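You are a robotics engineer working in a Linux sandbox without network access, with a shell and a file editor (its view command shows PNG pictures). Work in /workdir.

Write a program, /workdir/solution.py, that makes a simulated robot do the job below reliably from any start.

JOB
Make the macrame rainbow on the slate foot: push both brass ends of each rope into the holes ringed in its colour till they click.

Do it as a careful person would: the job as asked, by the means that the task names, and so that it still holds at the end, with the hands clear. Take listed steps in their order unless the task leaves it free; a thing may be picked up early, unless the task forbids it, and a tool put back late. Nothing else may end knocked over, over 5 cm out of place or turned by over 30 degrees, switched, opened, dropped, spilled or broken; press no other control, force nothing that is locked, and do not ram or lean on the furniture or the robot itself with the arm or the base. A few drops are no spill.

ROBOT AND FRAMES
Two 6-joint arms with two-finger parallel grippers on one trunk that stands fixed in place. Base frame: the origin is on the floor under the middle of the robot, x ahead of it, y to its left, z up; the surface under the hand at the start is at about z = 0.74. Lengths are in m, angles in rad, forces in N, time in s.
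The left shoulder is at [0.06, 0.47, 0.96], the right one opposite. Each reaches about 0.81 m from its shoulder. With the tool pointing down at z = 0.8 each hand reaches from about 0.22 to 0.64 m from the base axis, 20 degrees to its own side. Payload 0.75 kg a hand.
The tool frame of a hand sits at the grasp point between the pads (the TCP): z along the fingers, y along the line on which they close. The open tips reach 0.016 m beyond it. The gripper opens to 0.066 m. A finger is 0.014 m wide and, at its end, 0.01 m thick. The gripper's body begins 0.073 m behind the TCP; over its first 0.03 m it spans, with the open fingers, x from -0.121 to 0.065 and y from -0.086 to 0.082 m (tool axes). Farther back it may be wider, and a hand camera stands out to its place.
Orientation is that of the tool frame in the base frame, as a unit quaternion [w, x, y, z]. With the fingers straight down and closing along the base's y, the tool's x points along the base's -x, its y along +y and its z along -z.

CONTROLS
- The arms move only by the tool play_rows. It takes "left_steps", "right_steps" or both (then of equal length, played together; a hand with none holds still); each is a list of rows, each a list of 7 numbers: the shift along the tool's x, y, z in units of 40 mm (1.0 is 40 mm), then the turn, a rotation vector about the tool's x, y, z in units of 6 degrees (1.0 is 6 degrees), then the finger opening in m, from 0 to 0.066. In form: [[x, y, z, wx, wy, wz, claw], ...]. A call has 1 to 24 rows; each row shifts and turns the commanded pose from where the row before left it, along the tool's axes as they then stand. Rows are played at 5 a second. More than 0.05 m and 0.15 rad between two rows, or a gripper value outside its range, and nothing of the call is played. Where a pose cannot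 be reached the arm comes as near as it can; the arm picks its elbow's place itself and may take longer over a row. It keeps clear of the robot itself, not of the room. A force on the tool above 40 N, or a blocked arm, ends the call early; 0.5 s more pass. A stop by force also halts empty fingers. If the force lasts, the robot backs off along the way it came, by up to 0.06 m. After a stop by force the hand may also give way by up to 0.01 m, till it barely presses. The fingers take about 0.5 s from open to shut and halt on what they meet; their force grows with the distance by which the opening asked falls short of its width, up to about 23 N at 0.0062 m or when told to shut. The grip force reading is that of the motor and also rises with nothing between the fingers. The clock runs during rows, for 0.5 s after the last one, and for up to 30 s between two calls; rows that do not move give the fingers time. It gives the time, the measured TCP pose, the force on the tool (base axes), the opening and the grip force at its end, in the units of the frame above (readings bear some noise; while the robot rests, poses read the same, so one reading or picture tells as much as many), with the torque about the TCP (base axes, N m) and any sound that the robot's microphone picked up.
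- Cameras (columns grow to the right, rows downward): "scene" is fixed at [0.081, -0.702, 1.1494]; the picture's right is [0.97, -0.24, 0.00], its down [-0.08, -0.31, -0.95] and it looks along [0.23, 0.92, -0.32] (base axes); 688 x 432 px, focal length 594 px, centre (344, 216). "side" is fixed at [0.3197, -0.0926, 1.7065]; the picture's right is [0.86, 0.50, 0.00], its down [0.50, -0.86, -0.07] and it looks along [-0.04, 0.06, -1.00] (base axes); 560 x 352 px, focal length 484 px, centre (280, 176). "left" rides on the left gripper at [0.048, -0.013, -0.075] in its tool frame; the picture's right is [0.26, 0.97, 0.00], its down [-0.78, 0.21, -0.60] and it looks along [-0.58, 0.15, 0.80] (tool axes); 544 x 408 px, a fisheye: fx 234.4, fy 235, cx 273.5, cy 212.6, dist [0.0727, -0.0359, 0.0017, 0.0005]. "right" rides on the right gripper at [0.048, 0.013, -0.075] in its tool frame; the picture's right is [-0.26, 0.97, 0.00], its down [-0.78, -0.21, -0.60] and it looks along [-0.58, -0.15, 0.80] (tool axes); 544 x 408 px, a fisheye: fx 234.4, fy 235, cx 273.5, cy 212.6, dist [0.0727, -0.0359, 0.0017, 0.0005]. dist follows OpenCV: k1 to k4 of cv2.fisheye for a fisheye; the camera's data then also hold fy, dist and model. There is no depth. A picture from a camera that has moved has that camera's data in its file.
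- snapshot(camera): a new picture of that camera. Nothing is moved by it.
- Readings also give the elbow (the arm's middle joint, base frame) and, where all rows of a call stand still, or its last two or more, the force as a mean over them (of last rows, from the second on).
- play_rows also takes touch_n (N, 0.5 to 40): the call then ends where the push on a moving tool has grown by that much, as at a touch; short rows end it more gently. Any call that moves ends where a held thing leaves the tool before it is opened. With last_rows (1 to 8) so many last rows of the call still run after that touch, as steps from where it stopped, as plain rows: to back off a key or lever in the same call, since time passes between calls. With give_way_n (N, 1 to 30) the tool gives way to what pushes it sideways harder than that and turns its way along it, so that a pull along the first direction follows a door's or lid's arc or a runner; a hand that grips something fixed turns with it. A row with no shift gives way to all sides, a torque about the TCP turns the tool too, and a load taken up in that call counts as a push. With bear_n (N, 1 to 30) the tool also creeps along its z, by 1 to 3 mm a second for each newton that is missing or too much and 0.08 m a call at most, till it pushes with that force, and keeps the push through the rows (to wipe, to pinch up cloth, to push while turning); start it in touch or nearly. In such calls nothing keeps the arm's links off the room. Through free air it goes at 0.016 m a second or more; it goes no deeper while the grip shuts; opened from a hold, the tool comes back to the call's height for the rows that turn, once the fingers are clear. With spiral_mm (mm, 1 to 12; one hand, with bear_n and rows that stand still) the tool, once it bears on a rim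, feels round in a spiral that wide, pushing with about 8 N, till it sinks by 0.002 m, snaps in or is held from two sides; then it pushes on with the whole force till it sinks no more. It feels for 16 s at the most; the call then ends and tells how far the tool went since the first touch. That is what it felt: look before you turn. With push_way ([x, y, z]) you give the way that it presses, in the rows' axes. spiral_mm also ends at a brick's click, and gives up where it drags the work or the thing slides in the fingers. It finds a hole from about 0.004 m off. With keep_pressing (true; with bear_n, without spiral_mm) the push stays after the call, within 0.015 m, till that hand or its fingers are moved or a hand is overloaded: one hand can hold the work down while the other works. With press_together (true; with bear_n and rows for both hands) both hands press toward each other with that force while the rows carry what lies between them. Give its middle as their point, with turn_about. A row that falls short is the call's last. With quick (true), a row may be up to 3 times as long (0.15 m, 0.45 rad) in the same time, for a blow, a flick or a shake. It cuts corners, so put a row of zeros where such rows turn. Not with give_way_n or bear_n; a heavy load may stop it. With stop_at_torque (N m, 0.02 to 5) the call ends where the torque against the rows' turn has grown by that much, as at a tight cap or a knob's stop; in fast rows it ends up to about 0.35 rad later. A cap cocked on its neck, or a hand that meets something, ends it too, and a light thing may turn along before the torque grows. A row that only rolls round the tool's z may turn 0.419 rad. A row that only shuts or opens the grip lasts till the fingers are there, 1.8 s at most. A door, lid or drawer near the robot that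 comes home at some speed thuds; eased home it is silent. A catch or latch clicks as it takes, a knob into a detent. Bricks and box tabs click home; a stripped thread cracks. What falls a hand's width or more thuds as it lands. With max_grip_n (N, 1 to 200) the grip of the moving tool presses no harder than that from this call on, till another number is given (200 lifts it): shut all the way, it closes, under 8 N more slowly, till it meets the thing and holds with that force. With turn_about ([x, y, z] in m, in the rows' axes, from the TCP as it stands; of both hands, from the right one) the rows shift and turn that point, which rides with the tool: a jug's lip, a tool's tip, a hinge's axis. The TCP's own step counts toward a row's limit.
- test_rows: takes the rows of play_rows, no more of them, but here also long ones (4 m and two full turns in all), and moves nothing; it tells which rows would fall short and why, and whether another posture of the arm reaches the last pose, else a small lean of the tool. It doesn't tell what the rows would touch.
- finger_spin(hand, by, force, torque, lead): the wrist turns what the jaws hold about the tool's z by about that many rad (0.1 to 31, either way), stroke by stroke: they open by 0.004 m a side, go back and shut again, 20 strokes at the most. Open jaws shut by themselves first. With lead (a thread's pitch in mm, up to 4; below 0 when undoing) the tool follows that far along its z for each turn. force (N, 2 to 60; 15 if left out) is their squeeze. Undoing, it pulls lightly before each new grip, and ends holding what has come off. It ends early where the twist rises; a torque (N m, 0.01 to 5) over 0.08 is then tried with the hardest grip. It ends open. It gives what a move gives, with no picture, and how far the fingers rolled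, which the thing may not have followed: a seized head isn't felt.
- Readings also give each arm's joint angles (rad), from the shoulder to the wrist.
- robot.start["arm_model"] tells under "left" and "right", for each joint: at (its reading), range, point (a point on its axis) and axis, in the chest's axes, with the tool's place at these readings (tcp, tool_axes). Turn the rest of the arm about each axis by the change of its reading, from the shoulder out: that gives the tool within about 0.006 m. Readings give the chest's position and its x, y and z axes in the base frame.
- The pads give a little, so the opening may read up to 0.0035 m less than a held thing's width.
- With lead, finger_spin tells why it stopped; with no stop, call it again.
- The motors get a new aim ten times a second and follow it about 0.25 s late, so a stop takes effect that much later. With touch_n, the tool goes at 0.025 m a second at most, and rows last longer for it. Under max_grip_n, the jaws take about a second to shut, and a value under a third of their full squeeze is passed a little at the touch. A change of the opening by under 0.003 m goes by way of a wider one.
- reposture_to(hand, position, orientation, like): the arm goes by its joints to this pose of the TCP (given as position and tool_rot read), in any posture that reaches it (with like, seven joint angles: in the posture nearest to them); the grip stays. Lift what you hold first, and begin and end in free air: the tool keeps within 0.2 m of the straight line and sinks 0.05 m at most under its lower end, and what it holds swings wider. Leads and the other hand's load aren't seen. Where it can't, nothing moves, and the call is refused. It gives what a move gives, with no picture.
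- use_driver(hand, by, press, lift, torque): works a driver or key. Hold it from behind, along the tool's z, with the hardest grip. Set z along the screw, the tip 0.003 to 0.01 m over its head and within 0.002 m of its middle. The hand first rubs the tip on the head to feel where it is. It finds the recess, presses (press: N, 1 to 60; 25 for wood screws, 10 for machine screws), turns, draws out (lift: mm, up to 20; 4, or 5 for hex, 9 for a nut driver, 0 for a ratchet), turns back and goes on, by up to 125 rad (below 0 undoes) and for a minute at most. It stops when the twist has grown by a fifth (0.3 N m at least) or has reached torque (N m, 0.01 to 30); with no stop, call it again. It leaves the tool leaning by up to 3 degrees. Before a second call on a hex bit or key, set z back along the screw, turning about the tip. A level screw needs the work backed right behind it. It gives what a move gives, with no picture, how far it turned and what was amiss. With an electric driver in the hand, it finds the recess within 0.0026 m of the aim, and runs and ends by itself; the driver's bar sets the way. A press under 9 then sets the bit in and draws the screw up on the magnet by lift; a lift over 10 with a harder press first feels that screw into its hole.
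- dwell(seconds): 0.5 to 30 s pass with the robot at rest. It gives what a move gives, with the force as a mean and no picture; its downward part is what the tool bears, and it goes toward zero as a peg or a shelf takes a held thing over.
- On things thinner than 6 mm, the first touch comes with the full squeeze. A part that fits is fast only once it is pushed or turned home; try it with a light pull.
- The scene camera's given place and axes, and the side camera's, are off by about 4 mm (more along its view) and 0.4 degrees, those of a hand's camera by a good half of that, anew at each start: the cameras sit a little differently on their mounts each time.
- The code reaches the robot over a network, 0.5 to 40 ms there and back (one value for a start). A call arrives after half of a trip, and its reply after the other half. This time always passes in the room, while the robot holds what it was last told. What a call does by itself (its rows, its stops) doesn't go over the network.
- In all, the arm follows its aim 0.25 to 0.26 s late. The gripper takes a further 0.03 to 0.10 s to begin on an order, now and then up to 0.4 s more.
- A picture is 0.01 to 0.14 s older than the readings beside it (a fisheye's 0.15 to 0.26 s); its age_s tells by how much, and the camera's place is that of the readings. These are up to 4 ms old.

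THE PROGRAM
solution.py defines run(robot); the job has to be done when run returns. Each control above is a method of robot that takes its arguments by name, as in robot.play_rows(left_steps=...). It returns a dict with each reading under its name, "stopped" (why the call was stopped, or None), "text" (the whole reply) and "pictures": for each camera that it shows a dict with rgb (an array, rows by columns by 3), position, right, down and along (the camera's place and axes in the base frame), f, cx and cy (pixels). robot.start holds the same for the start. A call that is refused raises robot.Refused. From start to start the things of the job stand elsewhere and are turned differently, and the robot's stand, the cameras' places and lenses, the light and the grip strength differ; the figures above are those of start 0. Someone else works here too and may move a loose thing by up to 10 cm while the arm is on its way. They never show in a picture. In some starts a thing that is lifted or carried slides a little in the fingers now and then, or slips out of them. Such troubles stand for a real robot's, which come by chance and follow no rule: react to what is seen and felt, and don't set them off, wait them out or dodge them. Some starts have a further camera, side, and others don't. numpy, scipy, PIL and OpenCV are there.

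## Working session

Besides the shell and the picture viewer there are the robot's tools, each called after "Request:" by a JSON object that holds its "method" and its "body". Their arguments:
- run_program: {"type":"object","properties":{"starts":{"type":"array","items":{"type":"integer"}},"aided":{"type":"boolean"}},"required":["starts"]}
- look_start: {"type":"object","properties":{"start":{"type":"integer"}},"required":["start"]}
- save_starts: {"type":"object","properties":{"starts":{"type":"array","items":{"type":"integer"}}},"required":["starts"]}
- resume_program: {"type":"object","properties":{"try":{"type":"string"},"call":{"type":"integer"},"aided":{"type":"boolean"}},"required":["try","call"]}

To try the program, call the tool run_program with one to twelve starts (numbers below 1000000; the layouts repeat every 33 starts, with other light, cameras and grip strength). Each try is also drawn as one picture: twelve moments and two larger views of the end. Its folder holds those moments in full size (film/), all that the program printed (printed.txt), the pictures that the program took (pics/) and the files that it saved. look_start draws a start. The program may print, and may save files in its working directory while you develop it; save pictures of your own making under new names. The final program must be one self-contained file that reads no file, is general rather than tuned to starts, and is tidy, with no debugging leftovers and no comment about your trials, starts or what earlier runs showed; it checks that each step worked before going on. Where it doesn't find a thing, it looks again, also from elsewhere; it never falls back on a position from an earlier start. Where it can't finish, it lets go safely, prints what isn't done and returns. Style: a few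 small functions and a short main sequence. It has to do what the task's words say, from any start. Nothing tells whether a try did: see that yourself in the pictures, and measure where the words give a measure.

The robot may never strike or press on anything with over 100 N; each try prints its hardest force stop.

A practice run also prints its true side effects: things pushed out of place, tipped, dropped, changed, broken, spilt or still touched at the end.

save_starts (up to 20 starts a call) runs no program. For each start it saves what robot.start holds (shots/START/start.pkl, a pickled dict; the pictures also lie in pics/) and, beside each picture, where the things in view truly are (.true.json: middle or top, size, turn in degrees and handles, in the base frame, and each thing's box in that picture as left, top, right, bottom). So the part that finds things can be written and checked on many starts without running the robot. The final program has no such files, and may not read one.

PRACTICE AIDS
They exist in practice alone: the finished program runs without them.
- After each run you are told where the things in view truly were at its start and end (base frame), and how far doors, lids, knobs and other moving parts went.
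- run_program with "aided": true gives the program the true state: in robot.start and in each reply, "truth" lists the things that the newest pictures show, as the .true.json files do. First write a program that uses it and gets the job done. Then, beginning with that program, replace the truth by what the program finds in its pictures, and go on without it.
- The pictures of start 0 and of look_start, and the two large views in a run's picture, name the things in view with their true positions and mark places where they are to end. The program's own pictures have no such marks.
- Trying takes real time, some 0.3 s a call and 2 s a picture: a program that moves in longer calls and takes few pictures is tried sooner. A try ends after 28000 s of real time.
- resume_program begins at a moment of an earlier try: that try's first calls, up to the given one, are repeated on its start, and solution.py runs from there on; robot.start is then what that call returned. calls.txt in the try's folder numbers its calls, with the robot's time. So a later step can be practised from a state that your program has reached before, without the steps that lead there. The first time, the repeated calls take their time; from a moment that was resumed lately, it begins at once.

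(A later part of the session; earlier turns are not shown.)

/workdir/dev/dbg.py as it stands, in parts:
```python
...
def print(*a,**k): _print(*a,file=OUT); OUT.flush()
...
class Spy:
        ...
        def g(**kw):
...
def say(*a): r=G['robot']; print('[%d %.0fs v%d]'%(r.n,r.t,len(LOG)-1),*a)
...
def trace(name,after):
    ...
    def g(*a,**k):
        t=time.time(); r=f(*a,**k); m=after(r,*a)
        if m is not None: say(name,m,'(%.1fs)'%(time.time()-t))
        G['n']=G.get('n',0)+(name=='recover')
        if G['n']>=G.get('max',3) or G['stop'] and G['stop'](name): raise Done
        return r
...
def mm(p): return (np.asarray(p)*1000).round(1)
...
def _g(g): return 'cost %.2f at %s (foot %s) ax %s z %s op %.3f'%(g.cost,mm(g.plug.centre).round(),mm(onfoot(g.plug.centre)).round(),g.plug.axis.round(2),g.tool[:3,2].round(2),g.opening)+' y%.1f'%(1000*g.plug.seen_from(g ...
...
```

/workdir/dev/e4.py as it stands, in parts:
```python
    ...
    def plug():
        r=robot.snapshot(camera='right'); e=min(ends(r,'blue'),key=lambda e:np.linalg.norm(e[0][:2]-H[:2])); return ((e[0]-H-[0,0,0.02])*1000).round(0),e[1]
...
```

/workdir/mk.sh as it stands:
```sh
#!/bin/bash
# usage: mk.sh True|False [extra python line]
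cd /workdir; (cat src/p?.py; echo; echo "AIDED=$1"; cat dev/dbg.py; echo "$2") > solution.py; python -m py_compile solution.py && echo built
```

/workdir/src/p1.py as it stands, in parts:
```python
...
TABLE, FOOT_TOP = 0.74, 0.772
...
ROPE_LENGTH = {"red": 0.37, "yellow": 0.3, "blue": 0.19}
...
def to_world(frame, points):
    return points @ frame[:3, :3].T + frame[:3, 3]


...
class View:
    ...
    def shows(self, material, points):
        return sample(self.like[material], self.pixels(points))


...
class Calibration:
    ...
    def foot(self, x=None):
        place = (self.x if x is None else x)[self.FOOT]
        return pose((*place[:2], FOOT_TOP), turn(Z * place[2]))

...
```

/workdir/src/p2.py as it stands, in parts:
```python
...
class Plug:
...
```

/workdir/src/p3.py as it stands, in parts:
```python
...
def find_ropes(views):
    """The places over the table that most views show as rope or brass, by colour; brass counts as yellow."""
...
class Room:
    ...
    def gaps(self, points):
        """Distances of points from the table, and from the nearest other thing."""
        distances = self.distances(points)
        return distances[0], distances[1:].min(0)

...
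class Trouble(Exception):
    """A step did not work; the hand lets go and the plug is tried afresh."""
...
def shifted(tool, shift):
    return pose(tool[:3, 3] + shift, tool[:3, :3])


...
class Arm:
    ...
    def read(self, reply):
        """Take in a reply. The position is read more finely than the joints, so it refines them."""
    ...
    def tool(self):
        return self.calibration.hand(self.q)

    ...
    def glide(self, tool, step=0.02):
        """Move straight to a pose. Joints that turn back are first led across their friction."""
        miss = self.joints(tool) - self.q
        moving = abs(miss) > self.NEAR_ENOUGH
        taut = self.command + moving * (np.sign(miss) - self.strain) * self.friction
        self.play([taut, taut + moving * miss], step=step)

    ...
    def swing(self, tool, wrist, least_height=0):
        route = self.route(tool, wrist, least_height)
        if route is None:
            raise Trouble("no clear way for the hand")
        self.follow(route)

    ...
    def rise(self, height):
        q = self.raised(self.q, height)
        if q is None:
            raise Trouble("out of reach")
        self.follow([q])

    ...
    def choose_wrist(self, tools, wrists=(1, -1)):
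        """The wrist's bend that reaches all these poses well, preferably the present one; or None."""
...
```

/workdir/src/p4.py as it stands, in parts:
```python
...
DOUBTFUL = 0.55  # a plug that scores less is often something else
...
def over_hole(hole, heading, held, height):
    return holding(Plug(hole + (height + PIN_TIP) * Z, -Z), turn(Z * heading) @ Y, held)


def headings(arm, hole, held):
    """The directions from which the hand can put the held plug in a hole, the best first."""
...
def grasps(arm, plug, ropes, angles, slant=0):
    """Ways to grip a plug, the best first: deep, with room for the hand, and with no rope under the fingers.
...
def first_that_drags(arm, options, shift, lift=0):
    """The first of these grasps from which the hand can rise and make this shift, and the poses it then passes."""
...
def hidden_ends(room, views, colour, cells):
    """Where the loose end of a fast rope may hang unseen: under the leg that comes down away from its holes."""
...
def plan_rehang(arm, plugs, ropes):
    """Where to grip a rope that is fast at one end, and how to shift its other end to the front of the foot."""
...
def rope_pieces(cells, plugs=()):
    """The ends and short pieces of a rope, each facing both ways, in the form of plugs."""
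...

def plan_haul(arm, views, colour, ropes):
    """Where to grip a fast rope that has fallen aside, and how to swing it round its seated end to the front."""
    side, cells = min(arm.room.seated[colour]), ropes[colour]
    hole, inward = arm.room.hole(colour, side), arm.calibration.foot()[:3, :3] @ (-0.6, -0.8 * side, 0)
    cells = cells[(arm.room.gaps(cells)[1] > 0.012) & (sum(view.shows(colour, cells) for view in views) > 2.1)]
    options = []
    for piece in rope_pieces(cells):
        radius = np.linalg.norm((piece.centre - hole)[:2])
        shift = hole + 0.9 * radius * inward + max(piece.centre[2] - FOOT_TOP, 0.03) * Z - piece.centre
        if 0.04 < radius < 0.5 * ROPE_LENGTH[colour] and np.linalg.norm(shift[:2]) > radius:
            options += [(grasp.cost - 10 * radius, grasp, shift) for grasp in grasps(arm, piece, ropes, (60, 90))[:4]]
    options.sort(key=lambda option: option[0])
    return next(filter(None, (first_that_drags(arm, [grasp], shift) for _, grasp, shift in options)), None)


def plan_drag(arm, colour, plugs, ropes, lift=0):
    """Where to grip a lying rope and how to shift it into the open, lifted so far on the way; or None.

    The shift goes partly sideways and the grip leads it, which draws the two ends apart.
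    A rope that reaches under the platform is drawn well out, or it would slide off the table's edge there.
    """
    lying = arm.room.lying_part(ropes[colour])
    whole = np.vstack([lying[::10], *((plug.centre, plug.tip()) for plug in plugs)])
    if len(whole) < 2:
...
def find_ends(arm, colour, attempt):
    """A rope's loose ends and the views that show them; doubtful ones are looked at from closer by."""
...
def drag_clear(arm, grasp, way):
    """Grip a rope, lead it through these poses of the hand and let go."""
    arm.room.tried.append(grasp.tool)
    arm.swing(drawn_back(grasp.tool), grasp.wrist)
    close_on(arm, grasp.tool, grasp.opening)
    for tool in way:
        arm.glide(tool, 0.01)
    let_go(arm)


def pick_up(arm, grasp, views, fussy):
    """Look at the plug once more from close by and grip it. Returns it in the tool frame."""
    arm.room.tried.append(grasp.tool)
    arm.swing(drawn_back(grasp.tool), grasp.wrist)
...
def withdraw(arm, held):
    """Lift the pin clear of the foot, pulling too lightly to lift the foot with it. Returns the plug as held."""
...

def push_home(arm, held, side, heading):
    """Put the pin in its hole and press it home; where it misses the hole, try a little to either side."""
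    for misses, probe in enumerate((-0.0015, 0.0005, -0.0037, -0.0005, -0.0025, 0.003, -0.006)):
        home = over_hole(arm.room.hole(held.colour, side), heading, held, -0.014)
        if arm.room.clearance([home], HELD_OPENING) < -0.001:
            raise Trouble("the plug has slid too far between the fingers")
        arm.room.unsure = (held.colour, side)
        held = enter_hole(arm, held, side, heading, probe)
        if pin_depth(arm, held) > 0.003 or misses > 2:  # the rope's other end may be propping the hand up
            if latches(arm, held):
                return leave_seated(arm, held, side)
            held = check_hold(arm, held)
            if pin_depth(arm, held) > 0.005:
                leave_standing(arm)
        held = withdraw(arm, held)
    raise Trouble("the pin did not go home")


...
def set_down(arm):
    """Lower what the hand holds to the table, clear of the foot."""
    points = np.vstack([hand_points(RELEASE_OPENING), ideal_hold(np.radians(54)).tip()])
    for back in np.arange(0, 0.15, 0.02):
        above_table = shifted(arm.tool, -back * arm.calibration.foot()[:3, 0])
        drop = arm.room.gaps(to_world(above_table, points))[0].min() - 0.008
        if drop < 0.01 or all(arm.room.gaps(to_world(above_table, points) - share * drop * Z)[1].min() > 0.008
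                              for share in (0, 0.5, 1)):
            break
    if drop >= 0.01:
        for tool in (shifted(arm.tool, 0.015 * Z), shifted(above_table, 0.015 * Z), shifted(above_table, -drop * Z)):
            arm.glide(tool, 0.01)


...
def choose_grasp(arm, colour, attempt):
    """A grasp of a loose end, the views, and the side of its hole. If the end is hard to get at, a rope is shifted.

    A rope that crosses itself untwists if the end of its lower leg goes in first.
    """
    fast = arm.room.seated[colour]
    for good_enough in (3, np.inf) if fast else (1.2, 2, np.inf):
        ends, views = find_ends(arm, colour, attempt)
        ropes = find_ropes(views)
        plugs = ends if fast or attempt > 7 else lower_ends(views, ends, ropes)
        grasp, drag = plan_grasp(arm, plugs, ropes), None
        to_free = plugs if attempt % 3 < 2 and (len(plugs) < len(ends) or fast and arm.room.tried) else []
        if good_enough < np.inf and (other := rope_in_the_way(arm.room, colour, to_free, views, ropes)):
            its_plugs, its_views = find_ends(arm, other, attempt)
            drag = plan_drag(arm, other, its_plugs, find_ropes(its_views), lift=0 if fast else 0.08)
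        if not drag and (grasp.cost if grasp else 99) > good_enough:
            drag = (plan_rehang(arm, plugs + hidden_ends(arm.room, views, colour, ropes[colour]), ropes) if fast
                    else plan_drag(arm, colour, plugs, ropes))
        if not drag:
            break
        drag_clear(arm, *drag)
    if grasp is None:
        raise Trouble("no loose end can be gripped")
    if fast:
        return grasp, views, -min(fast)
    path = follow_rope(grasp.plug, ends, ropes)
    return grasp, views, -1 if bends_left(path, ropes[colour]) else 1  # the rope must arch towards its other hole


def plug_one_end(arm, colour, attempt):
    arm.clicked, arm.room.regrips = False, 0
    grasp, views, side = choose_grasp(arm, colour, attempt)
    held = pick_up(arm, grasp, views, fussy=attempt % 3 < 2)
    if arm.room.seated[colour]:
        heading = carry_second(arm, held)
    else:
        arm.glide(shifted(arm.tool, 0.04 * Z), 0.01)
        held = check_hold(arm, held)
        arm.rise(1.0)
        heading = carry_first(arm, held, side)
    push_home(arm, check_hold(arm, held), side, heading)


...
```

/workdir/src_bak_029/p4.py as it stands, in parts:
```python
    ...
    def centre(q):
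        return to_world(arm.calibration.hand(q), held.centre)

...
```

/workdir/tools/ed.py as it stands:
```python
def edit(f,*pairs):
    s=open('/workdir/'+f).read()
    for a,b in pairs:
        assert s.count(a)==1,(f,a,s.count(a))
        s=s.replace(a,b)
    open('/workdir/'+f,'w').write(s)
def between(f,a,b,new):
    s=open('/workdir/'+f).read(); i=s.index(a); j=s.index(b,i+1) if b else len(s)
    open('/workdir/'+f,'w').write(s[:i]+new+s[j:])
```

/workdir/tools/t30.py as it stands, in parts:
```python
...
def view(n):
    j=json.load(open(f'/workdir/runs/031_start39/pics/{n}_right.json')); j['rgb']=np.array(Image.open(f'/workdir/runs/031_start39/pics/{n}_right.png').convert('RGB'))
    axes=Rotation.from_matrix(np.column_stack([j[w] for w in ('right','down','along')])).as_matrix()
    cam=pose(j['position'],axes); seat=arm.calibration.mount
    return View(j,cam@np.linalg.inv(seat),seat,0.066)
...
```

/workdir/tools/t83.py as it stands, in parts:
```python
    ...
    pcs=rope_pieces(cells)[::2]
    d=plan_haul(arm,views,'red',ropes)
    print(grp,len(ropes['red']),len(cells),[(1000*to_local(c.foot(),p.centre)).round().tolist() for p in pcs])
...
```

View /workdir/view/a.png

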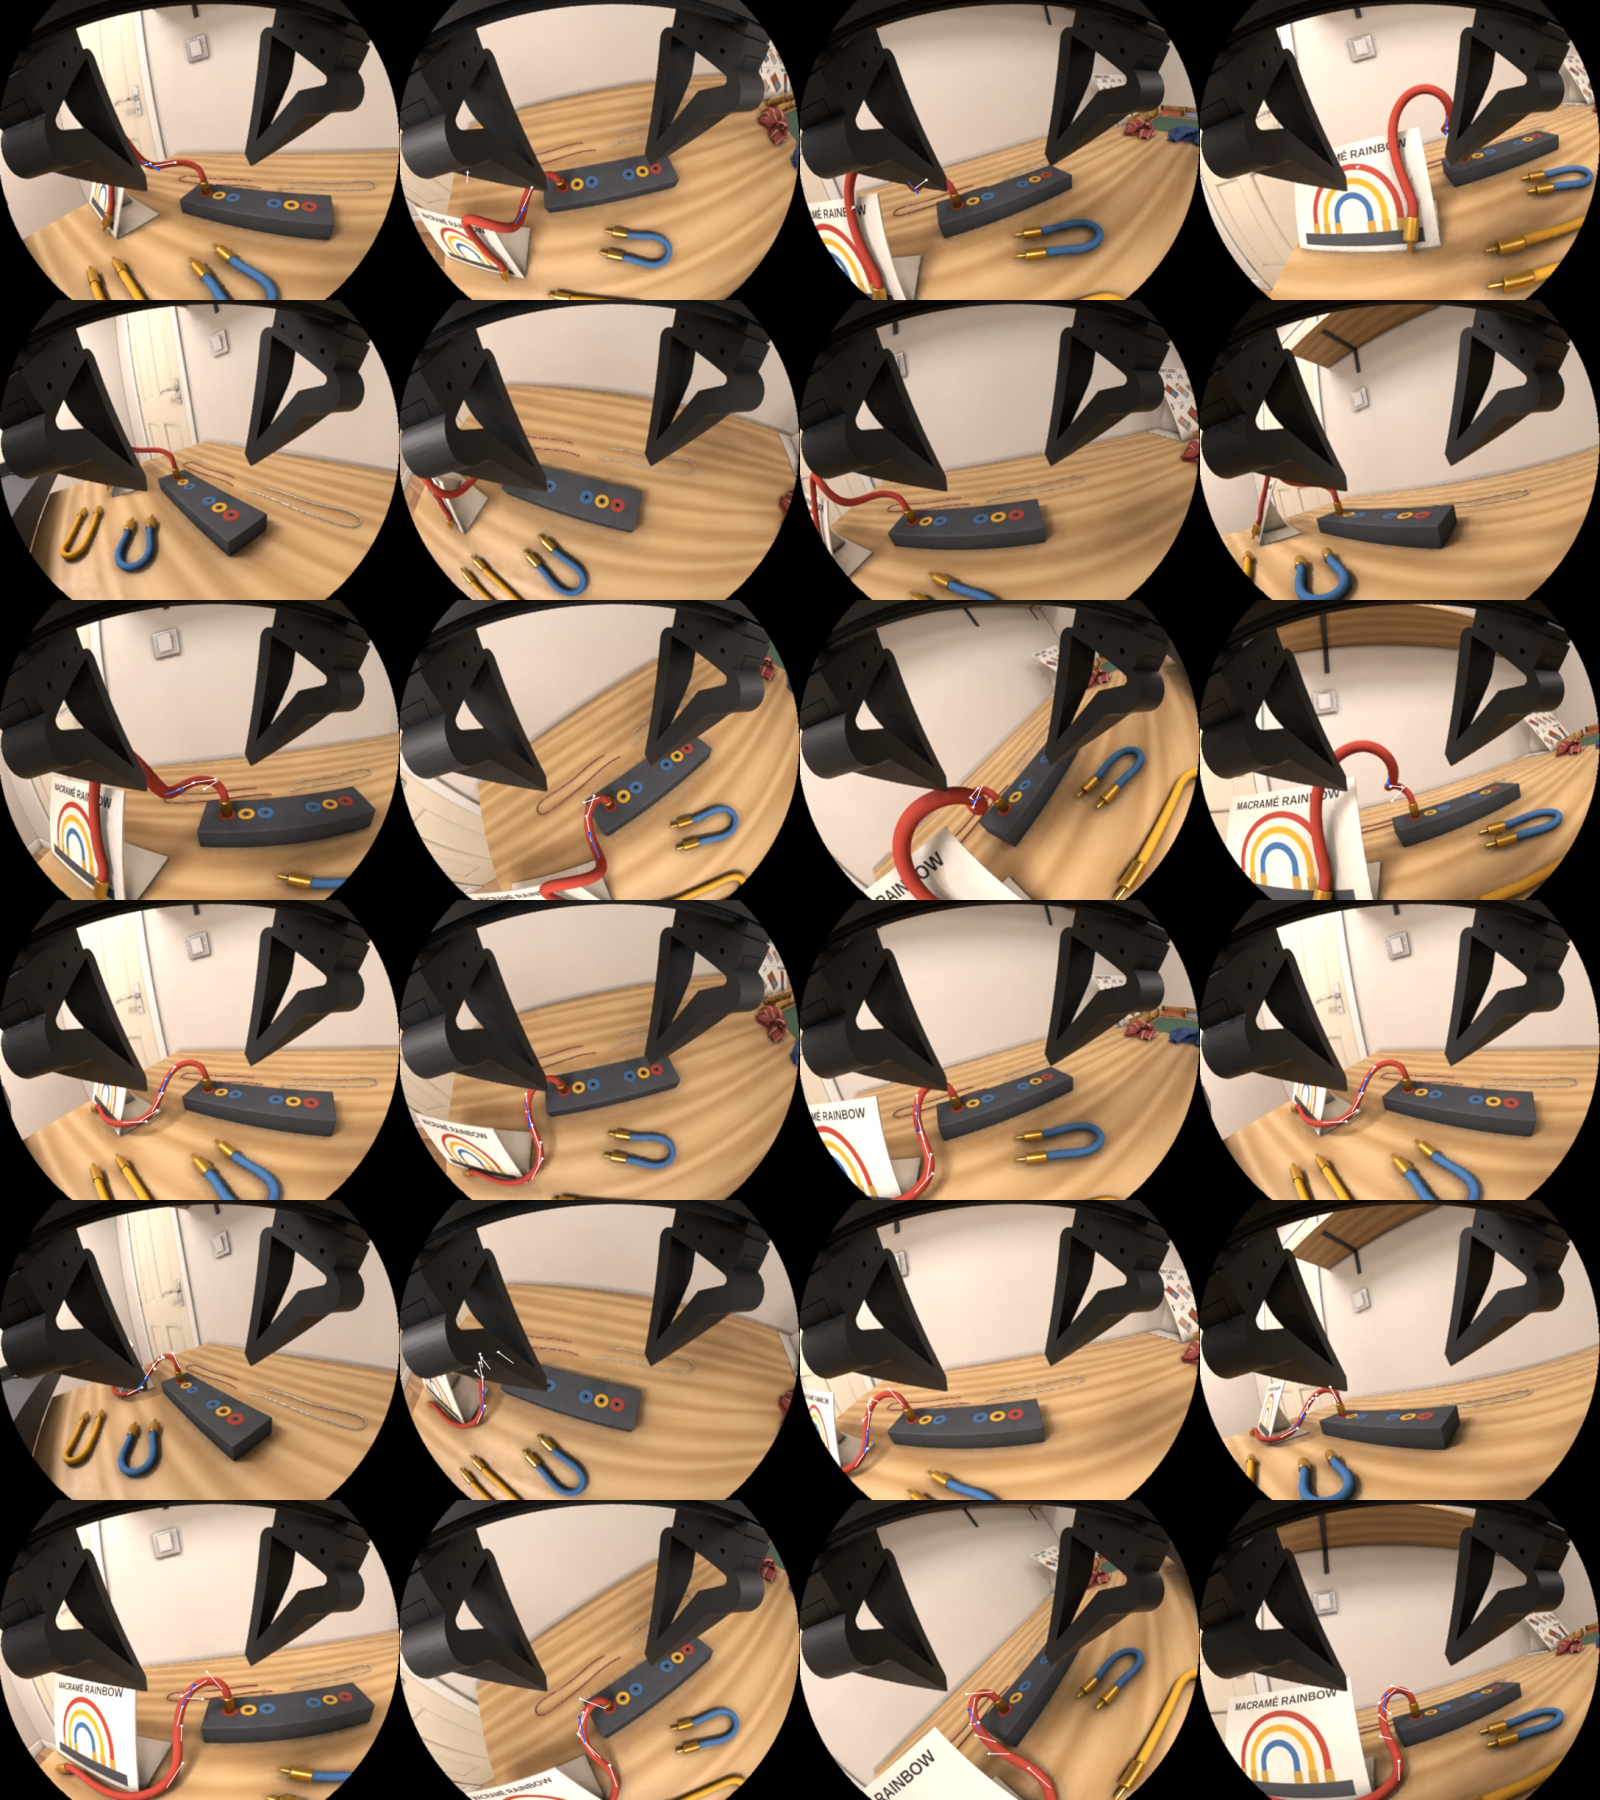

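```bash
cd /workdir; cat dev/provoke.py; ls dev; sed -n 262,272p src/p4.py; grep -n "tried" src/p?.py
```

```text
_eh=enter_hole; CNT=collections.Counter()
def enter_hole(arm,held,side,heading,probe):
    first=not arm.room.seated[held.colour]; CNT[held.colour,first]+=1
    if first and held.colour!='yellow' and CNT[held.colour,first]<=4: probe=-0.008
    return _eh(arm,held,side,heading,probe)
_pr=press
def press(arm,held):
    k=('p',held.colour,len(arm.room.seated[held.colour])); CNT[k]+=1
    if CNT[k]==1 and (k[2]==1 or held.colour=='yellow'):
        start=arm.tool
        for f in (4,8): push(arm,held,start,f)
        arm.relax(); say('short press',arm.clicked,pin_depth(arm,held)); return
    _pr(arm,held)
afterclick.py
cal.pkl
dbg.py
e1.py
e2.py
e3.py
e4.py
e5.py
e6.py
e7.py
e8.py
e9.py
jam.py
jam2.py
jam3.py
lib0.py
lib1.py
presslog.py
probe1.py
provoke.py
provoke2.py
vis1.py
    return [plug for plug in plugs if plug.score > plugs[0].score - 0.15][:2 - len(room.seated[colour])]


def find_ends(arm, colour, attempt):
    """A rope's loose ends and the views that show them; doubtful ones are looked at from closer by."""
    views, target = survey_rope(arm, colour, attempt)
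    sights = np.array(STANDING_SIGHTS if arm.room.seated[colour] else LYING_SIGHTS) + ((0, 25, -20)[attempt % 3], 0, 0)
    views += arm.views_of(target, sights)
    if not views:
        raise Trouble("the rope cannot be looked at")
    plugs = loose_ends(arm.room, views, colour)
src/p3.py:149:    holds taken there, and `unclicked` holds the holes given up on. `tried` holds the tool poses of the grasps
src/p3.py:150:    tried since the last plug went home.
src/p3.py:154:        self.calibration, self.card, self.unsure, self.tried = calibration, None, None, []
src/p3.py:160:        self.unsure, self.tried = None, []
src/p3.py:217:        """How much a grasp resembles those already tried, about 1 for each that is the same."""
src/p3.py:218:        return sum(np.exp(-np.sum((twist_between(tool, tried) / np.repeat([0.015, 0.5], 3)) ** 2))
src/p3.py:219:                   for tried in self.tried)
src/p3.py:225:    """A step did not work; the hand lets go and the plug is tried afresh."""
src/p4.py:219:    shortest = np.clip(0.04 * len(arm.room.tried), 0.045, 0.22)  # where short shifts did not help, go farther
src/p4.py:298:    arm.room.tried.append(grasp.tool)
src/p4.py:308:    arm.room.tried.append(grasp.tool)
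src/p4.py:576:        to_free = plugs if attempt % 3 < 2 and (len(plugs) < len(ends) or fast and arm.room.tried) else []
```

```bash
cd /workdir; for r in runs/069_* runs/070_* runs/067_*; do echo "$(basename $r) $(ls $r/pics/*right*.png | wc -l) $(tr '\n' '|' < $r/printed.txt | cut -c1-200)"; done; cat tools/trouble.sh; python - <<'E'
import glob,re,collections
# first-end insertions in debug runs: number of probes per colour
C=collections.Counter()
for f in sorted(glob.glob('/workdir/runs/0[56]*/trace.txt')):
    t=open(f).read()
    if 'probe -8.0' in t: continue
    cur=None;n=0;col=None;d=[]
    for line in t.splitlines():
        m=re.search(r'loose_ends (\w+)',line)
        if m: col=m.group(1)
        if 'carry_first' in line or 'carry_second' in line: cur=('first' if 'first' in line else 'second'); n=0; d=[]; hd=line.split('heading')[1][:14]
        m=re.search(r'enter_hole probe (\S+) depth (\S+)',line)
        if m: n+=1; d.append(m.group(2))
        m=re.search(r'press (\w+) depth (\S+)',line)
        if m: d.append('P'+m.group(2))
        if ('push_home OK' in line or 'recover' in line) and cur:
            C[col,cur,min(n,3),'OK' in line]+=1
            if n>=2: print(f.split('/')[-2],col,cur,hd,d,'OK' in line)
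            cur=None
for k in sorted(C): print(k,C[k])
E
```

```text
069_start812 81 
069_start813 90 
069_start814 99 yellow rope: no loose end can be gripped|
069_start815 146 red rope: something is in the fingers' way|red rope: something is in the fingers' way|red rope: the plug slipped out of the fingers|yellow rope: the arm fell short: stopped in row 8 (right hand): the 
069_start816 89 
069_start817 101 yellow rope: the pin sticks in its hole|
069_start818 102 yellow rope: the arm fell short: stopped in row 1 (right hand): the held thing left the tool; the commanded pose is now the measured one|blue rope: the arm fell short: stopped in row 1 (right hand): t
069_start819 110 red rope: the plug is hidden, or not where it was seen|yellow rope: the grip is too shallow|
069_start820 225 red rope: something is in the fingers' way|red rope: the fingers closed on nothing, or on the wrong thing|blue rope: the pin did not go home|blue rope: no loose end can be gripped|blue rope: something
069_start821 80 
069_start822 93 red rope: the arm fell short: stopped in row 1 (right hand): the held thing left the tool; the commanded pose is now the measured one|
069_start823 83 
070_start824 90 red rope: the pin sticks in its hole|
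070_start825 108 yellow rope: the grip is too shallow|yellow rope: the fingers closed on nothing, or on the wrong thing|
070_start826 119 red rope: the arm fell short: stopped (right hand): the held thing left the tool; the commanded pose is now the measured one|yellow rope: something is in the fingers' way|blue rope: the arm fell short
070_start827 90 red rope: something is in the fingers' way|yellow rope: the grip is too shallow|
070_start828 152 red rope: no loose end can be gripped|red rope: no loose end can be gripped|red rope: the fingers closed on nothing, or on the wrong thing|red rope: the fingers closed on nothing, or on the wrong thin
070_start829 191 blue rope: the pin did not go home|blue rope: no loose end can be gripped|blue rope: no loose end can be gripped|blue rope: no loose end can be gripped|blue rope: no loose end can be gripped|blue rope
070_start830 104 blue rope: the grip is too shallow|
070_start831 90 
070_start832 96 red rope: the plug is hidden, or not where it was seen|
070_start833 109 red rope: the grip is too shallow|
070_start834 84 
070_start835 131 yellow rope: something is in the fingers' way|
067_start800 142 red rope: the arm fell short: stopped in row 1 (right hand): the held thing left the tool; the commanded pose is now the measured one|red rope: the fingers closed on nothing, or on the wrong thing|yel
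067_start801 97 red rope: the arm fell short: stopped in row 1 (right hand): the held thing left the tool; the commanded pose is now the measured one|yellow rope: the arm fell short: stopped in row 1 (right hand): th
067_start802 103 yellow rope: something is in the fingers' way|
067_start803 108 red rope: something is in the fingers' way|yellow rope: the grip is too shallow|
067_start804 85 
067_start805 101 
067_start806 101 
067_start807 111 blue rope: the pin sticks in its hole|blue rope: the pin sticks in its hole|
067_start808 96 red rope: the grip is too shallow|
067_start809 102 
067_start810 90 
067_start811 95 
#!/bin/bash
# troubles of runs, each with the view number that follows
for r in "$@"; do echo "#### $r"; grep -A3 "rope: \|Error\|Not done" /workdir/runs/$r/trace.txt | grep "rope: \|Error\|Not done\|recover" | sed -e 's/ recover.*//; s/ rope:/:/' | tr '\n' ' ' | cut -c1-900; echo; done
054_start262 yellow first  0 side 1 (23. ['1.0', '-0.1', '5.7', 'P13.2'] True
057_start257 red first  24 side 1 (23 ['2.9', '1.8', '5.0', 'P14.1'] True
057_start488 red second  20 (10.4s) ['1.6', '0.1', '3.8', 'P13.8'] True
058_start268 red first  -0 side 1 (17 ['0.5', '-0.1', '4.1'] False
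058_start268 blue first  0 side -1 (30 ['3.1', 'P8.9', '3.6', 'P14.8'] True
058_start268 blue second  0 (6.2s) ['0.0', '-0.2', '3.5', 'P13.8'] True
058_start269 blue second  0 (6.6s) ['0.2', '0.2', '3.8', 'P14.2'] True
058_start270 yellow second  0 (16.5s) ['1.3', '-1.3', '4.2', 'P13.8'] True
058_start271 red second  0 (13.7s) ['0.4', '1.2', '4.1', 'P18.5'] True
058_start274 blue first  0 side -1 (21 ['0.7', '3.9', 'P14.7'] True
058_start275 blue second  0 (7.6s) ['0.1', '0.3', '6.9', 'P14.1'] True
059_start521 red first  28 side 1 (18 ['2.7', '0.5', '4.3', 'P14.2'] True
059_start531 blue second  0 (7.3s) ['0.3', '-0.1', '4.4', 'P13.4'] True
059_start532 red first  -0 side 1 (17 ['3.0', '0.2', '4.9', 'P14.0'] True
059_start556 red first  -0 side -1 (2 ['0.6', '0.6', '4.3', 'P14.0'] True
059_start556 blue first  0 side 1 (22. ['0.1', '0.3', '3.4', 'P22.0'] False
059_start571 yellow first  0 side 1 (15. ['0.4', '-0.1', '5.7', 'P14.0'] True
059_start571 yellow second  0 (12.3s) ['0.4', '0.1', '6.7', 'P13.2'] True
059_start571 blue second  0 (6.4s) ['1.3', '0.2', '4.0', 'P14.0'] True
060_start589 blue first  0 side 1 (30. ['1.2', '1.9', '0.5', '1.2', '0.6', '-0.1'] False
060_start622 blue first  0 side 1 (39. ['0.4', '4.2', 'P13.6'] True
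063_start601 yellow second  0 (5.9s) ['0.6', '4.7', 'P14.0'] True
063_start605 blue second  4 (6.7s) ['0.6', '5.5', 'P13.6'] True
063_start607 red second  -24 (6.8s) ['0.5', '6.0', 'P14.0'] True
063_start619 red first  -0 side -1 (3 ['2.7', '6.1', 'P14.7'] True
064_start721 blue first  0 side 1 (19. ['0.6', '1.5', '0.4', '2.3', 'P22.8'] False
064_start730 red first  -0 side 1 (16 ['2.6', '7.0', 'P13.7'] True
064_start730 blue first  0 side -1 (23 ['3.9', 'P4.0', '4.7', 'P8.2'] False
064_start730 blue second  0 (5.6s) ['0.1', '5.9', 'P13.5'] True
066_start732 red first  0 side 1 (16. ['2.4', '4.4', 'P14.0'] True
066_start732 yellow second  -4 (7.3s) ['3.0', '5.0', 'P13.8'] True
066_start734 red first  0 side 1 (19. ['3.0', '3.9', 'P13.7'] True
('blue', 'first', 0, False) 1
('blue', 'first', 1, False) 5
('blue', 'first', 1, True) 69
('blue', 'first', 2, False) 1
('blue', 'first', 2, True) 3
('blue', 'first', 3, False) 3
('blue', 'second', 0, False) 13
('blue', 'second', 1, False) 3
('blue', 'second', 1, True) 67
('blue', 'second', 2, True) 2
('blue', 'second', 3, True) 5
('red', 'first', 1, False) 4
('red', 'first', 1, True) 77
('red', 'first', 2, True) 4
('red', 'first', 3, False) 1
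('red', 'first', 3, True) 4
('red', 'second', 0, False) 9
('red', 'second', 1, False) 9
('red', 'second', 1, True) 84
('red', 'second', 2, True) 1
('red', 'second', 3, True) 2
('yellow', 'first', 1, False) 7
('yellow', 'first', 1, True) 68
('yellow', 'first', 3, True) 2
('yellow', 'second', 0, False) 15
('yellow', 'second', 1, False) 5
('yellow', 'second', 1, True) 70
('yellow', 'second', 2, True) 2
('yellow', 'second', 3, True) 2
```

```bash
cd /workdir; for r in 060_start589 064_start721 064_start730 059_start556 058_start274 060_start622; do echo $r; awk '/loose_ends blue/{b=1} b' runs/$r/trace.txt | grep -m9 "pick_up\|carry_first\|enter_hole\|press \|rope:" | cut -c1-100; done; python - <<'E'
import re,glob,cv2,numpy as np
ims=[]
for r in '060_start589 064_start721 064_start730 059_start556 058_start274 060_start622'.split():
    t=open(f'/workdir/runs/{r}/trace.txt').read(); t=t[t.index('loose_ends blue'):] if r!='x' else t
    t=t[[m.start() for m in re.finditer('carry_first',t)][-1 if r in('058_start274','060_start622') else 0]:]
    fs=sorted(glob.glob(f'/workdir/runs/{r}/pics/*right*.png'),key=lambda f:int(f.split('/')[-1].split('_')[0]))
    v=[int(x) for x in re.findall(r'v(\d+)\] enter_hole',t)][:2]
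    for i in (v[0]+1,v[0]+2):
        im=cv2.imread(fs[i])[::-1,::-1].copy(); im=(255*(im/255.)**0.7).astype(np.uint8); im=cv2.resize(im,(472,354),interpolation=cv2.INTER_AREA); cv2.putText(im,f'{r} {i}',(3,16),0,0.55,(0,255,0),2); ims.append(im)
cv2.imwrite('/workdir/view/a.png',np.vstack([np.hstack(ims[i:i+4]) for i in range(0,len(ims),4)]))
E
```

```text
060_start589
[621 775s v120] pick_up held [ 2.2 -0.  14.5] ang 66 fit 0.44 w 0.0141 (19.4s)
[638 796s v122] carry_first heading 0 side 1 (30.5s)
[650 812s v124] enter_hole probe -1.5 depth 1.2 tip [ 0.4 37.2 -1.2] (40.9s)
[659 825s v125] enter_hole probe 0.5 depth 1.9 tip [ 1.6 36.7 -1.9] (15.5s)
[676 848s v127] enter_hole probe -3.7 depth 0.5 tip [-1.7 38.  -0.5] (27.4s)
[701 881s v130] enter_hole probe -2.5 depth 1.2 tip [-0.1 37.1 -1.2] (69.1s)
[726 915s v133] enter_hole probe 3.0 depth 0.6 tip [ 4.2 38.9 -0.6] (81.9s)
[743 939s v135] enter_hole probe -6.0 depth -0.1 tip [-5.6 38.5  0.1] (39.5s)
blue rope: the pin did not go home
064_start721
yellow rope: something is in the fingers' way
[427 521s v83] pick_up held [ 3.7  0.  16.1] ang 63 fit 0.56 w 0.0145 (17.4s)
[443 540s v85] carry_first heading 0 side 1 (16.7s)
[472 577s v89] enter_hole probe -1.5 depth 3.8 tip [-0.1 63.9 -3.8] (56.5s)
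[478 585s v89] press True depth 14.0 (11.8s)
[542 673s v100] pick_up held [ 1.1 -0.  11.5] ang 46 fit 0.29 w 0.0148 (11.4s)
yellow rope: the arm fell short: stopped (right hand): the held thing left the tool; the commanded p
[611 764s v111] pick_up held [ 2.6 -0.  13.6] ang 46 fit 0.33 w 0.0147 (16.7s)
[626 782s v113] enter_hole probe -1.5 depth 5.0 tip [  0.9 -64.1  -5. ] (20.6s)
064_start730
[298 365s v57] pick_up held [ 3.1  0.  14.2] ang 61 fit 0.48 w 0.0143 (14.4s)
[314 383s v59] carry_first heading -0 side -1 (17.0s)
[325 397s v61] enter_hole probe -1.5 depth 4.3 tip [  0.7 -64.9  -4.3] (24.1s)
[333 407s v61] press True depth 14.1 (17.1s)
[368 450s v67] pick_up held [ 1.6  0.  16.3] ang 48 fit 0.38 w 0.0144 (25.7s)
[394 482s v70] enter_hole probe -1.5 depth 5.2 tip [ 2.  63.3 -5.2] (46.6s)
[401 491s v70] press True depth 14.7 (16.5s)
[449 542s v81] pick_up held [ 3.8 -0.  14.6] ang 68 fit 0.42 w 0.0142 (15.3s)
[466 566s v83] carry_first heading 0 side -1 (23.0s)
059_start556
[676 827s v140] pick_up held [ 1.1 -0.  14.4] ang 64 fit 0.70 w 0.0146 (18.6s)
[692 845s v142] carry_first heading 0 side 1 (22.0s)
[718 879s v146] enter_hole probe -1.7 depth 0.1 tip [-0.  37.7 -0.1] (59.4s)
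[742 910s v149] enter_hole probe -3.7 depth 0.3 tip [-2.1 37.7 -0.3] (41.0s)
[754 927s v151] enter_hole probe 0.5 depth 3.4 tip [ 2.3 35.5 -3.4] (20.9s)
[766 943s v151] press False depth 22.0 (28.0s)
blue rope: the pin sticks in its hole
[813 996s v162] pick_up held [ 3.3  0.  13.9] ang 68 fit 0.35 w 0.0145 (14.1s)
[830 1020s v164] carry_first heading 0 side -1 (18.5s)
058_start274
yellow rope: something is in the fingers' way
yellow rope: something is in the fingers' way
[367 423s v72] pick_up held [ 3.2 -0.  12.5] ang 62 fit 0.64 w 0.0145 (27.1s)
[383 442s v74] carry_first heading 0 side -1 (21.0s)
[395 457s v76] enter_hole probe -1.7 depth 4.5 tip [  0.4 -64.2  -4.5] (32.2s)
[419 459s v76] press True depth 14.1
[448 509s v82] pick_up held [ 5.6 -0.  13.1] ang 55 fit 0.50 w 0.0145 (16.6s)
[472 540s v85] enter_hole probe -1.7 depth 6.8 tip [-0.2 63.5 -6.8] (55.9s)
[492 542s v85] press True depth 14.2
060_start622
yellow rope: something is in the fingers' way
[423 500s v100] pick_up held [ 4.7  0.  16.8] ang 62 fit 0.50 w 0.0143 (19.9s)
[439 518s v102] carry_first heading 0 side 1 (24.4s)
[450 533s v104] enter_hole probe -1.5 depth 4.2 tip [ 0.9 63.6 -4.2] (29.3s)
[457 542s v104] press True depth 13.9 (17.1s)
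[496 592s v111] pick_up held [ 0.1 -0.  10.9] ang 71 fit 0.32 w 0.0144 (22.4s)
[512 612s v113] enter_hole probe -1.5 depth 4.1 tip [  1.  -63.9  -4.1] (33.6s)
[519 621s v113] press True depth 13.6 (17.0s)
[578 688s v126] pick_up held [ 3.5 -0.  16.3] ang 64 fit 0.59 w 0.0141 (43.7s)
```

View /workdir/view/a.png

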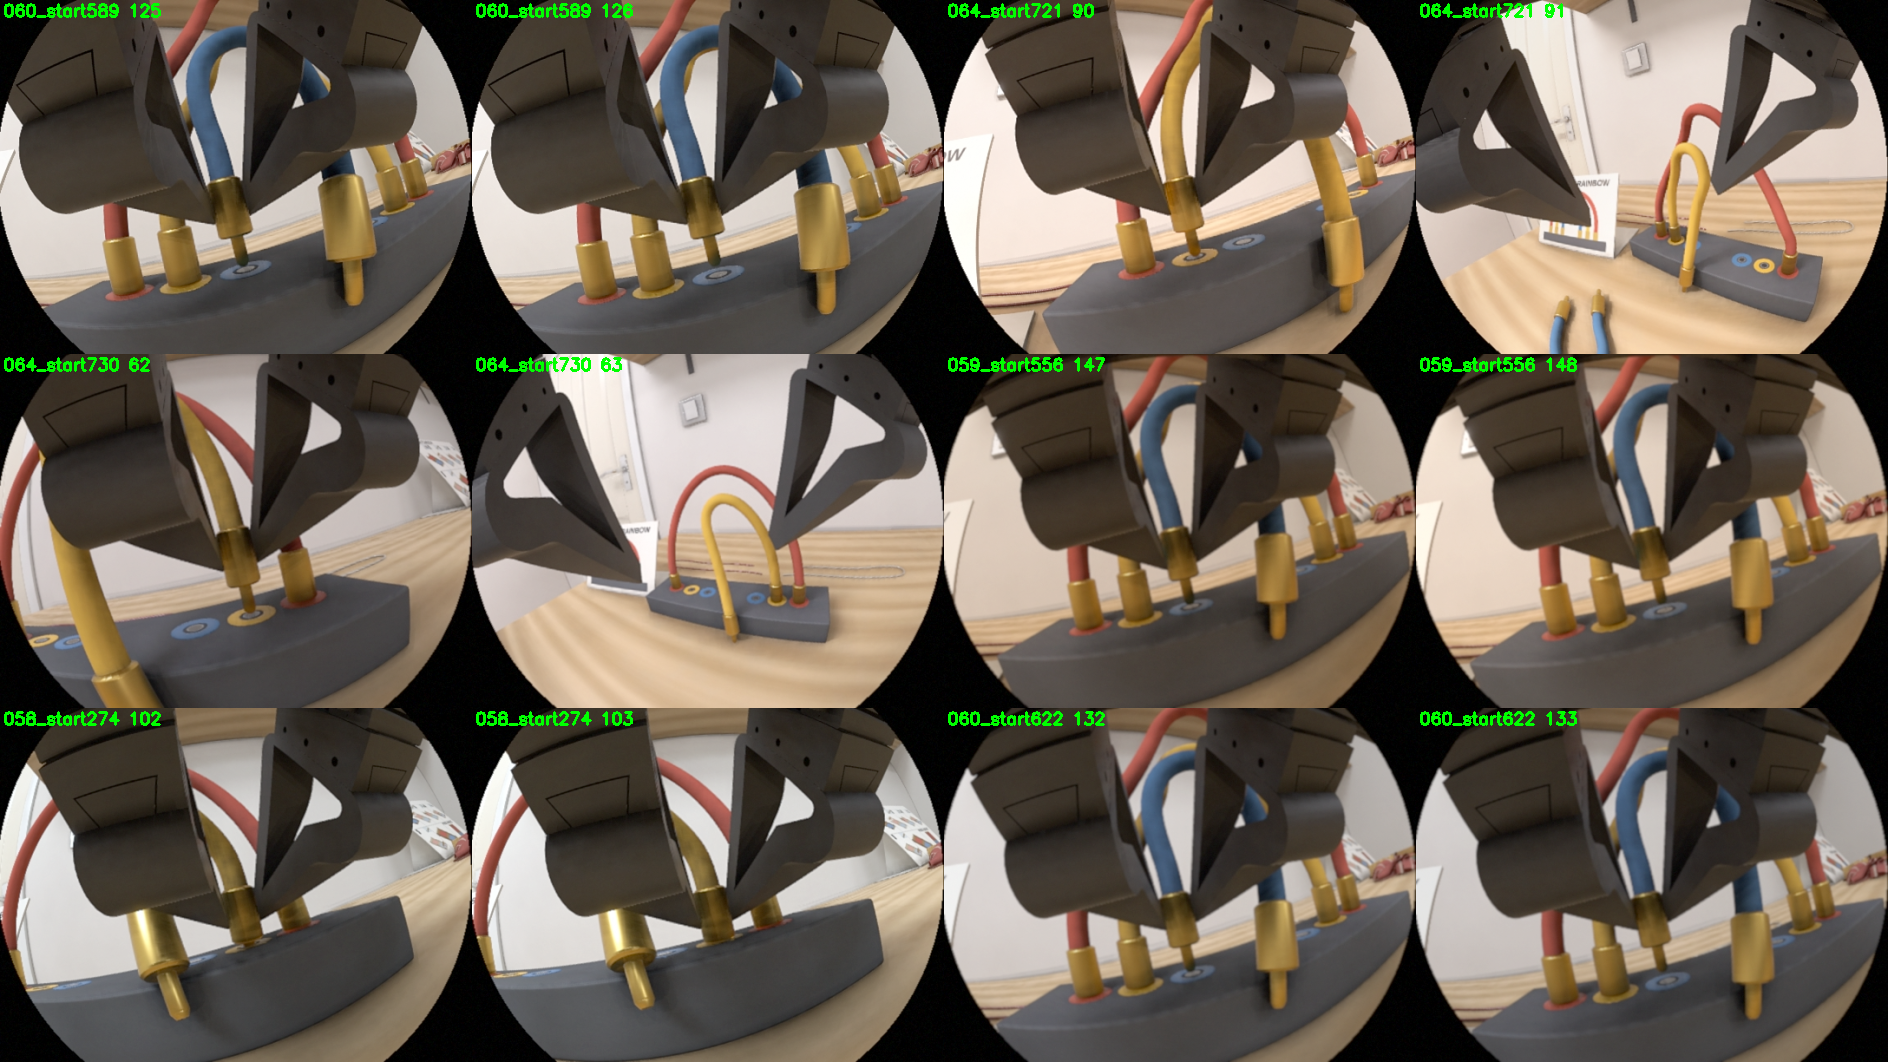

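```bash
cd /workdir; cat > /tmp/e2.py <<'E'
exec(open('/workdir/tools/ed.py').read())
between('src/p4.py','def plan_haul','def plan_drag','''def plan_haul(arm, views, colour, ropes, least_turn):
    """Where to grip a fast rope that has fallen aside, and how to swing it round its seated end to the front."""
    side, cells = min(arm.room.seated[colour]), ropes[colour]
    hole, inward = arm.room.hole(colour, side), arm.calibration.foot()[:3, :3] @ (-0.6, -0.8 * side, 0)
    cells = cells[(arm.room.gaps(cells)[1] > 0.012) & (sum(view.shows(colour, cells) for view in views) > 2.1)]
    options = []
    for piece in rope_pieces(cells):
        radius = np.linalg.norm((piece.centre - hole)[:2])
        shift = hole + 0.9 * radius * inward + max(piece.centre[2] - FOOT_TOP, 0.03) * Z - piece.centre
        if 0.04 < radius < ROPE_LENGTH[colour] / 2 and (piece.centre - hole) @ inward < radius * np.cos(least_turn):
            options += [(grasp.cost - 25 * radius, grasp, shift) for grasp in grasps(arm, piece, ropes, (60, 90))[:6]]
    options.sort(key=lambda option: option[0])
    return next(filter(None, (first_that_drags(arm, [grasp], shift) for _, grasp, shift in options)), None)


def plan_fetch(arm, views, colour, plugs, ropes):
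    """How to bring the loose end of a fast rope to the front: by that end if it is well seen, else by the rope."""
    sure = [plug for plug in plugs if plug.score > DOUBTFUL]
    guessed = plugs[len(sure):] + hidden_ends(arm.room, views, colour, ropes[colour])
    return (plan_rehang(arm, sure, ropes) or plan_haul(arm, views, colour, ropes, 1.3)
            or plan_rehang(arm, guessed, ropes) or plan_haul(arm, views, colour, ropes, 0.7))


''')
edit('src/p4.py',
('''            drag = (plan_rehang(arm, plugs + hidden_ends(arm.room, views, colour, ropes[colour]), ropes) if fast
                    else plan_drag(arm, colour, plugs, ropes))
''','''            drag = plan_fetch(arm, views, colour, plugs, ropes) if fast else plan_drag(arm, colour, plugs, ropes)
'''),
('''def push_home(arm, held, side, heading):
''','''def turned_aside(arm, held, side, heading):
    """A heading that takes the fingers away from the rope's loose end, which may be caught under them."""
    hole = arm.room.hole(held.colour, side)
    options = [option for option in headings(arm, hole, held)[:9]
               if arm.choose_wrist([arm.tool, over_hole(hole, option, held, -0.014)], [arm.wrist])]
    return min([heading, *options], key=lambda option: side * option)


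def push_home(arm, held, side, heading):
'''),
('''        home = over_hole(arm.room.hole(held.colour, side), heading, held, -0.014)
''','''        if misses == 2 and not arm.room.seated[held.colour]:
            heading = turned_aside(arm, held, side, heading)
        home = over_hole(arm.room.hole(held.colour, side), heading, held, -0.014)
'''),
('''    """Lower what the hand holds to the table, clear of the foot."""
''','''    """Lower what the hand holds to the table, clear of the foot.

    A loose rope is then laid flat where it came from; let go upright, it could stay hooked on a finger.
    """
'''),
('''            arm.glide(tool, 0.01)


def recover''','''            arm.glide(tool, 0.01)
    if origin := arm.room.origin:
        arm.swing(shifted(origin.tool, 0.06 * Z), origin.wrist, least_height=1.0)
        arm.glide(shifted(origin.tool, 0.008 * Z), 0.01)


def recover'''),
('''    arm.clicked, arm.room.regrips = False, 0
''','''    arm.clicked, arm.room.regrips, arm.room.origin = False, 0, None
'''),
('''        arm.rise(1.0)
''','''        arm.room.origin = grasp
        arm.rise(1.0)
'''))
edit('src/p3.py',
('''    tried since the last plug went home.
''','''    tried since the last plug went home, and `origin` the grasp by which a loose rope was last lifted.
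'''),
('''        self.calibration, self.card, self.unsure, self.tried = calibration, None, None, []
''','''        self.calibration, self.card, self.unsure, self.origin, self.tried = calibration, None, None, None, []
'''),
('''        self.unsure, self.tried = None, []
''','''        self.unsure, self.origin, self.tried = None, None, []
'''))
E
python /tmp/e2.py; sed -i "s/plan_haul(arm,views,'red',ropes)/plan_haul(arm,views,'red',ropes,1.3)/" tools/t83.py; python tools/t83.py | grep -v "^\["; awk 'length>120' src/p?.py
```

```text
   ('cost 0.00 foot [-81. 135.  91.] z [-0.37  0.8  -0.47] op 0.029 y-0.0 w1', array([ 0.022, -0.112,  0.   ])) 2.0
   None 0.0
   ('cost 0.00 foot [-71. 133.  83.] z [-0.24  0.64 -0.73] op 0.029 y-0.0 w1', array([ 0.018, -0.102,  0.   ])) 1.5
   ('cost 1.24 foot [-117.  150.   -2.] z [ 0.25  0.75 -0.61] op 0.029 y0.0 w1', array([ 0.033, -0.155,  0.032])) 3.6
   ('cost 0.41 foot [-84. 146.   3.] z [ 0.27  0.75 -0.61] op 0.029 y0.0 w1', array([ 0.019, -0.127,  0.027])) 3.6
   ('cost 1.24 foot [-32. 145.  44.] z [ 0.57  0.7  -0.44] op 0.029 y0.0 w-1', array([-0.01 , -0.097,  0.   ])) 3.5
```

```bash
cd /workdir; cat > dev/provoke3.py <<'E'
trace('plan_haul',lambda r,*a:'none' if r is None else _g(r[0])+' wrist %d shift %s'%(r[0].wrist,mm(r[1][-1][:3,3]-r[0].tool[:3,3])))
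trace('turned_aside',lambda r,arm,held,side,heading:'side %d by %.0f'%(side,np.degrees(r-heading)))
trace('set_down',lambda r,arm:'origin %s at %s'%(arm.room.origin is not None,mm(arm.tool[:3,3])))
CNT=collections.Counter()
if G.get('A'):
    _eh=enter_hole
    def enter_hole(arm,held,side,heading,probe):
        first=not arm.room.seated[held.colour]; CNT[held.colour,first]+=1
        if first and CNT[held.colour,first]<=(3 if held.colour=='blue' else 1): probe=-0.009
        r=_eh(arm,held,side,heading,probe)
        if first and CNT[held.colour,first]==(3 if held.colour=='blue' else 1):
            withdraw(arm,r); raise Trouble('PROVOKED')
        return r
if G.get('B'):
    _cg,_pg,_prh,_ph=choose_grasp,plan_grasp,plan_rehang,plan_haul
    def choose_grasp(arm,colour,attempt):
        if colour=='red' and arm.room.seated[colour] and not CNT['thrown']:
            CNT['thrown']=1; side=min(arm.room.seated[colour])
            ends,views=find_ends(arm,colour,attempt); ropes=find_ropes(views)
            for plug in ends:
                pieces=[Plug(plug.centre-back*plug.axis,plug.axis) for back in (0,0.03)]
                options=sorted([g for p in pieces for g in grasps(arm,p,ropes,(30,50,70,90,110))[:12]],key=lambda g:g.cost)
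                for front,out in ((0.13,0.2),(0.15,0.15),(0.19,0.12),(0.19,0.08),(0.2,0.05)):
                    shift=to_world(arm.calibration.foot(),np.array([-front,side*(0.092+out),0]))-plug.centre; shift[2]=0.012
                    if d:=first_that_drags(arm,options,shift):
                        say('THROW',front,out); drag_clear(arm,*d); CNT['block']=2; break
        return _cg(arm,colour,attempt)
    def plan_grasp(*a): return None if CNT['block']>0 else _pg(*a)
    def plan_rehang(*a): return None if CNT['block']>0 else _prh(*a)
    def plan_haul(*a):
        r=_ph(*a); CNT['block']=0 if r else CNT['block']-0.5; return r
E
./mk.sh True "G['max']=20;G['A']=G['B']=1
$(cat dev/provoke3.py)"
```

```text
built
```

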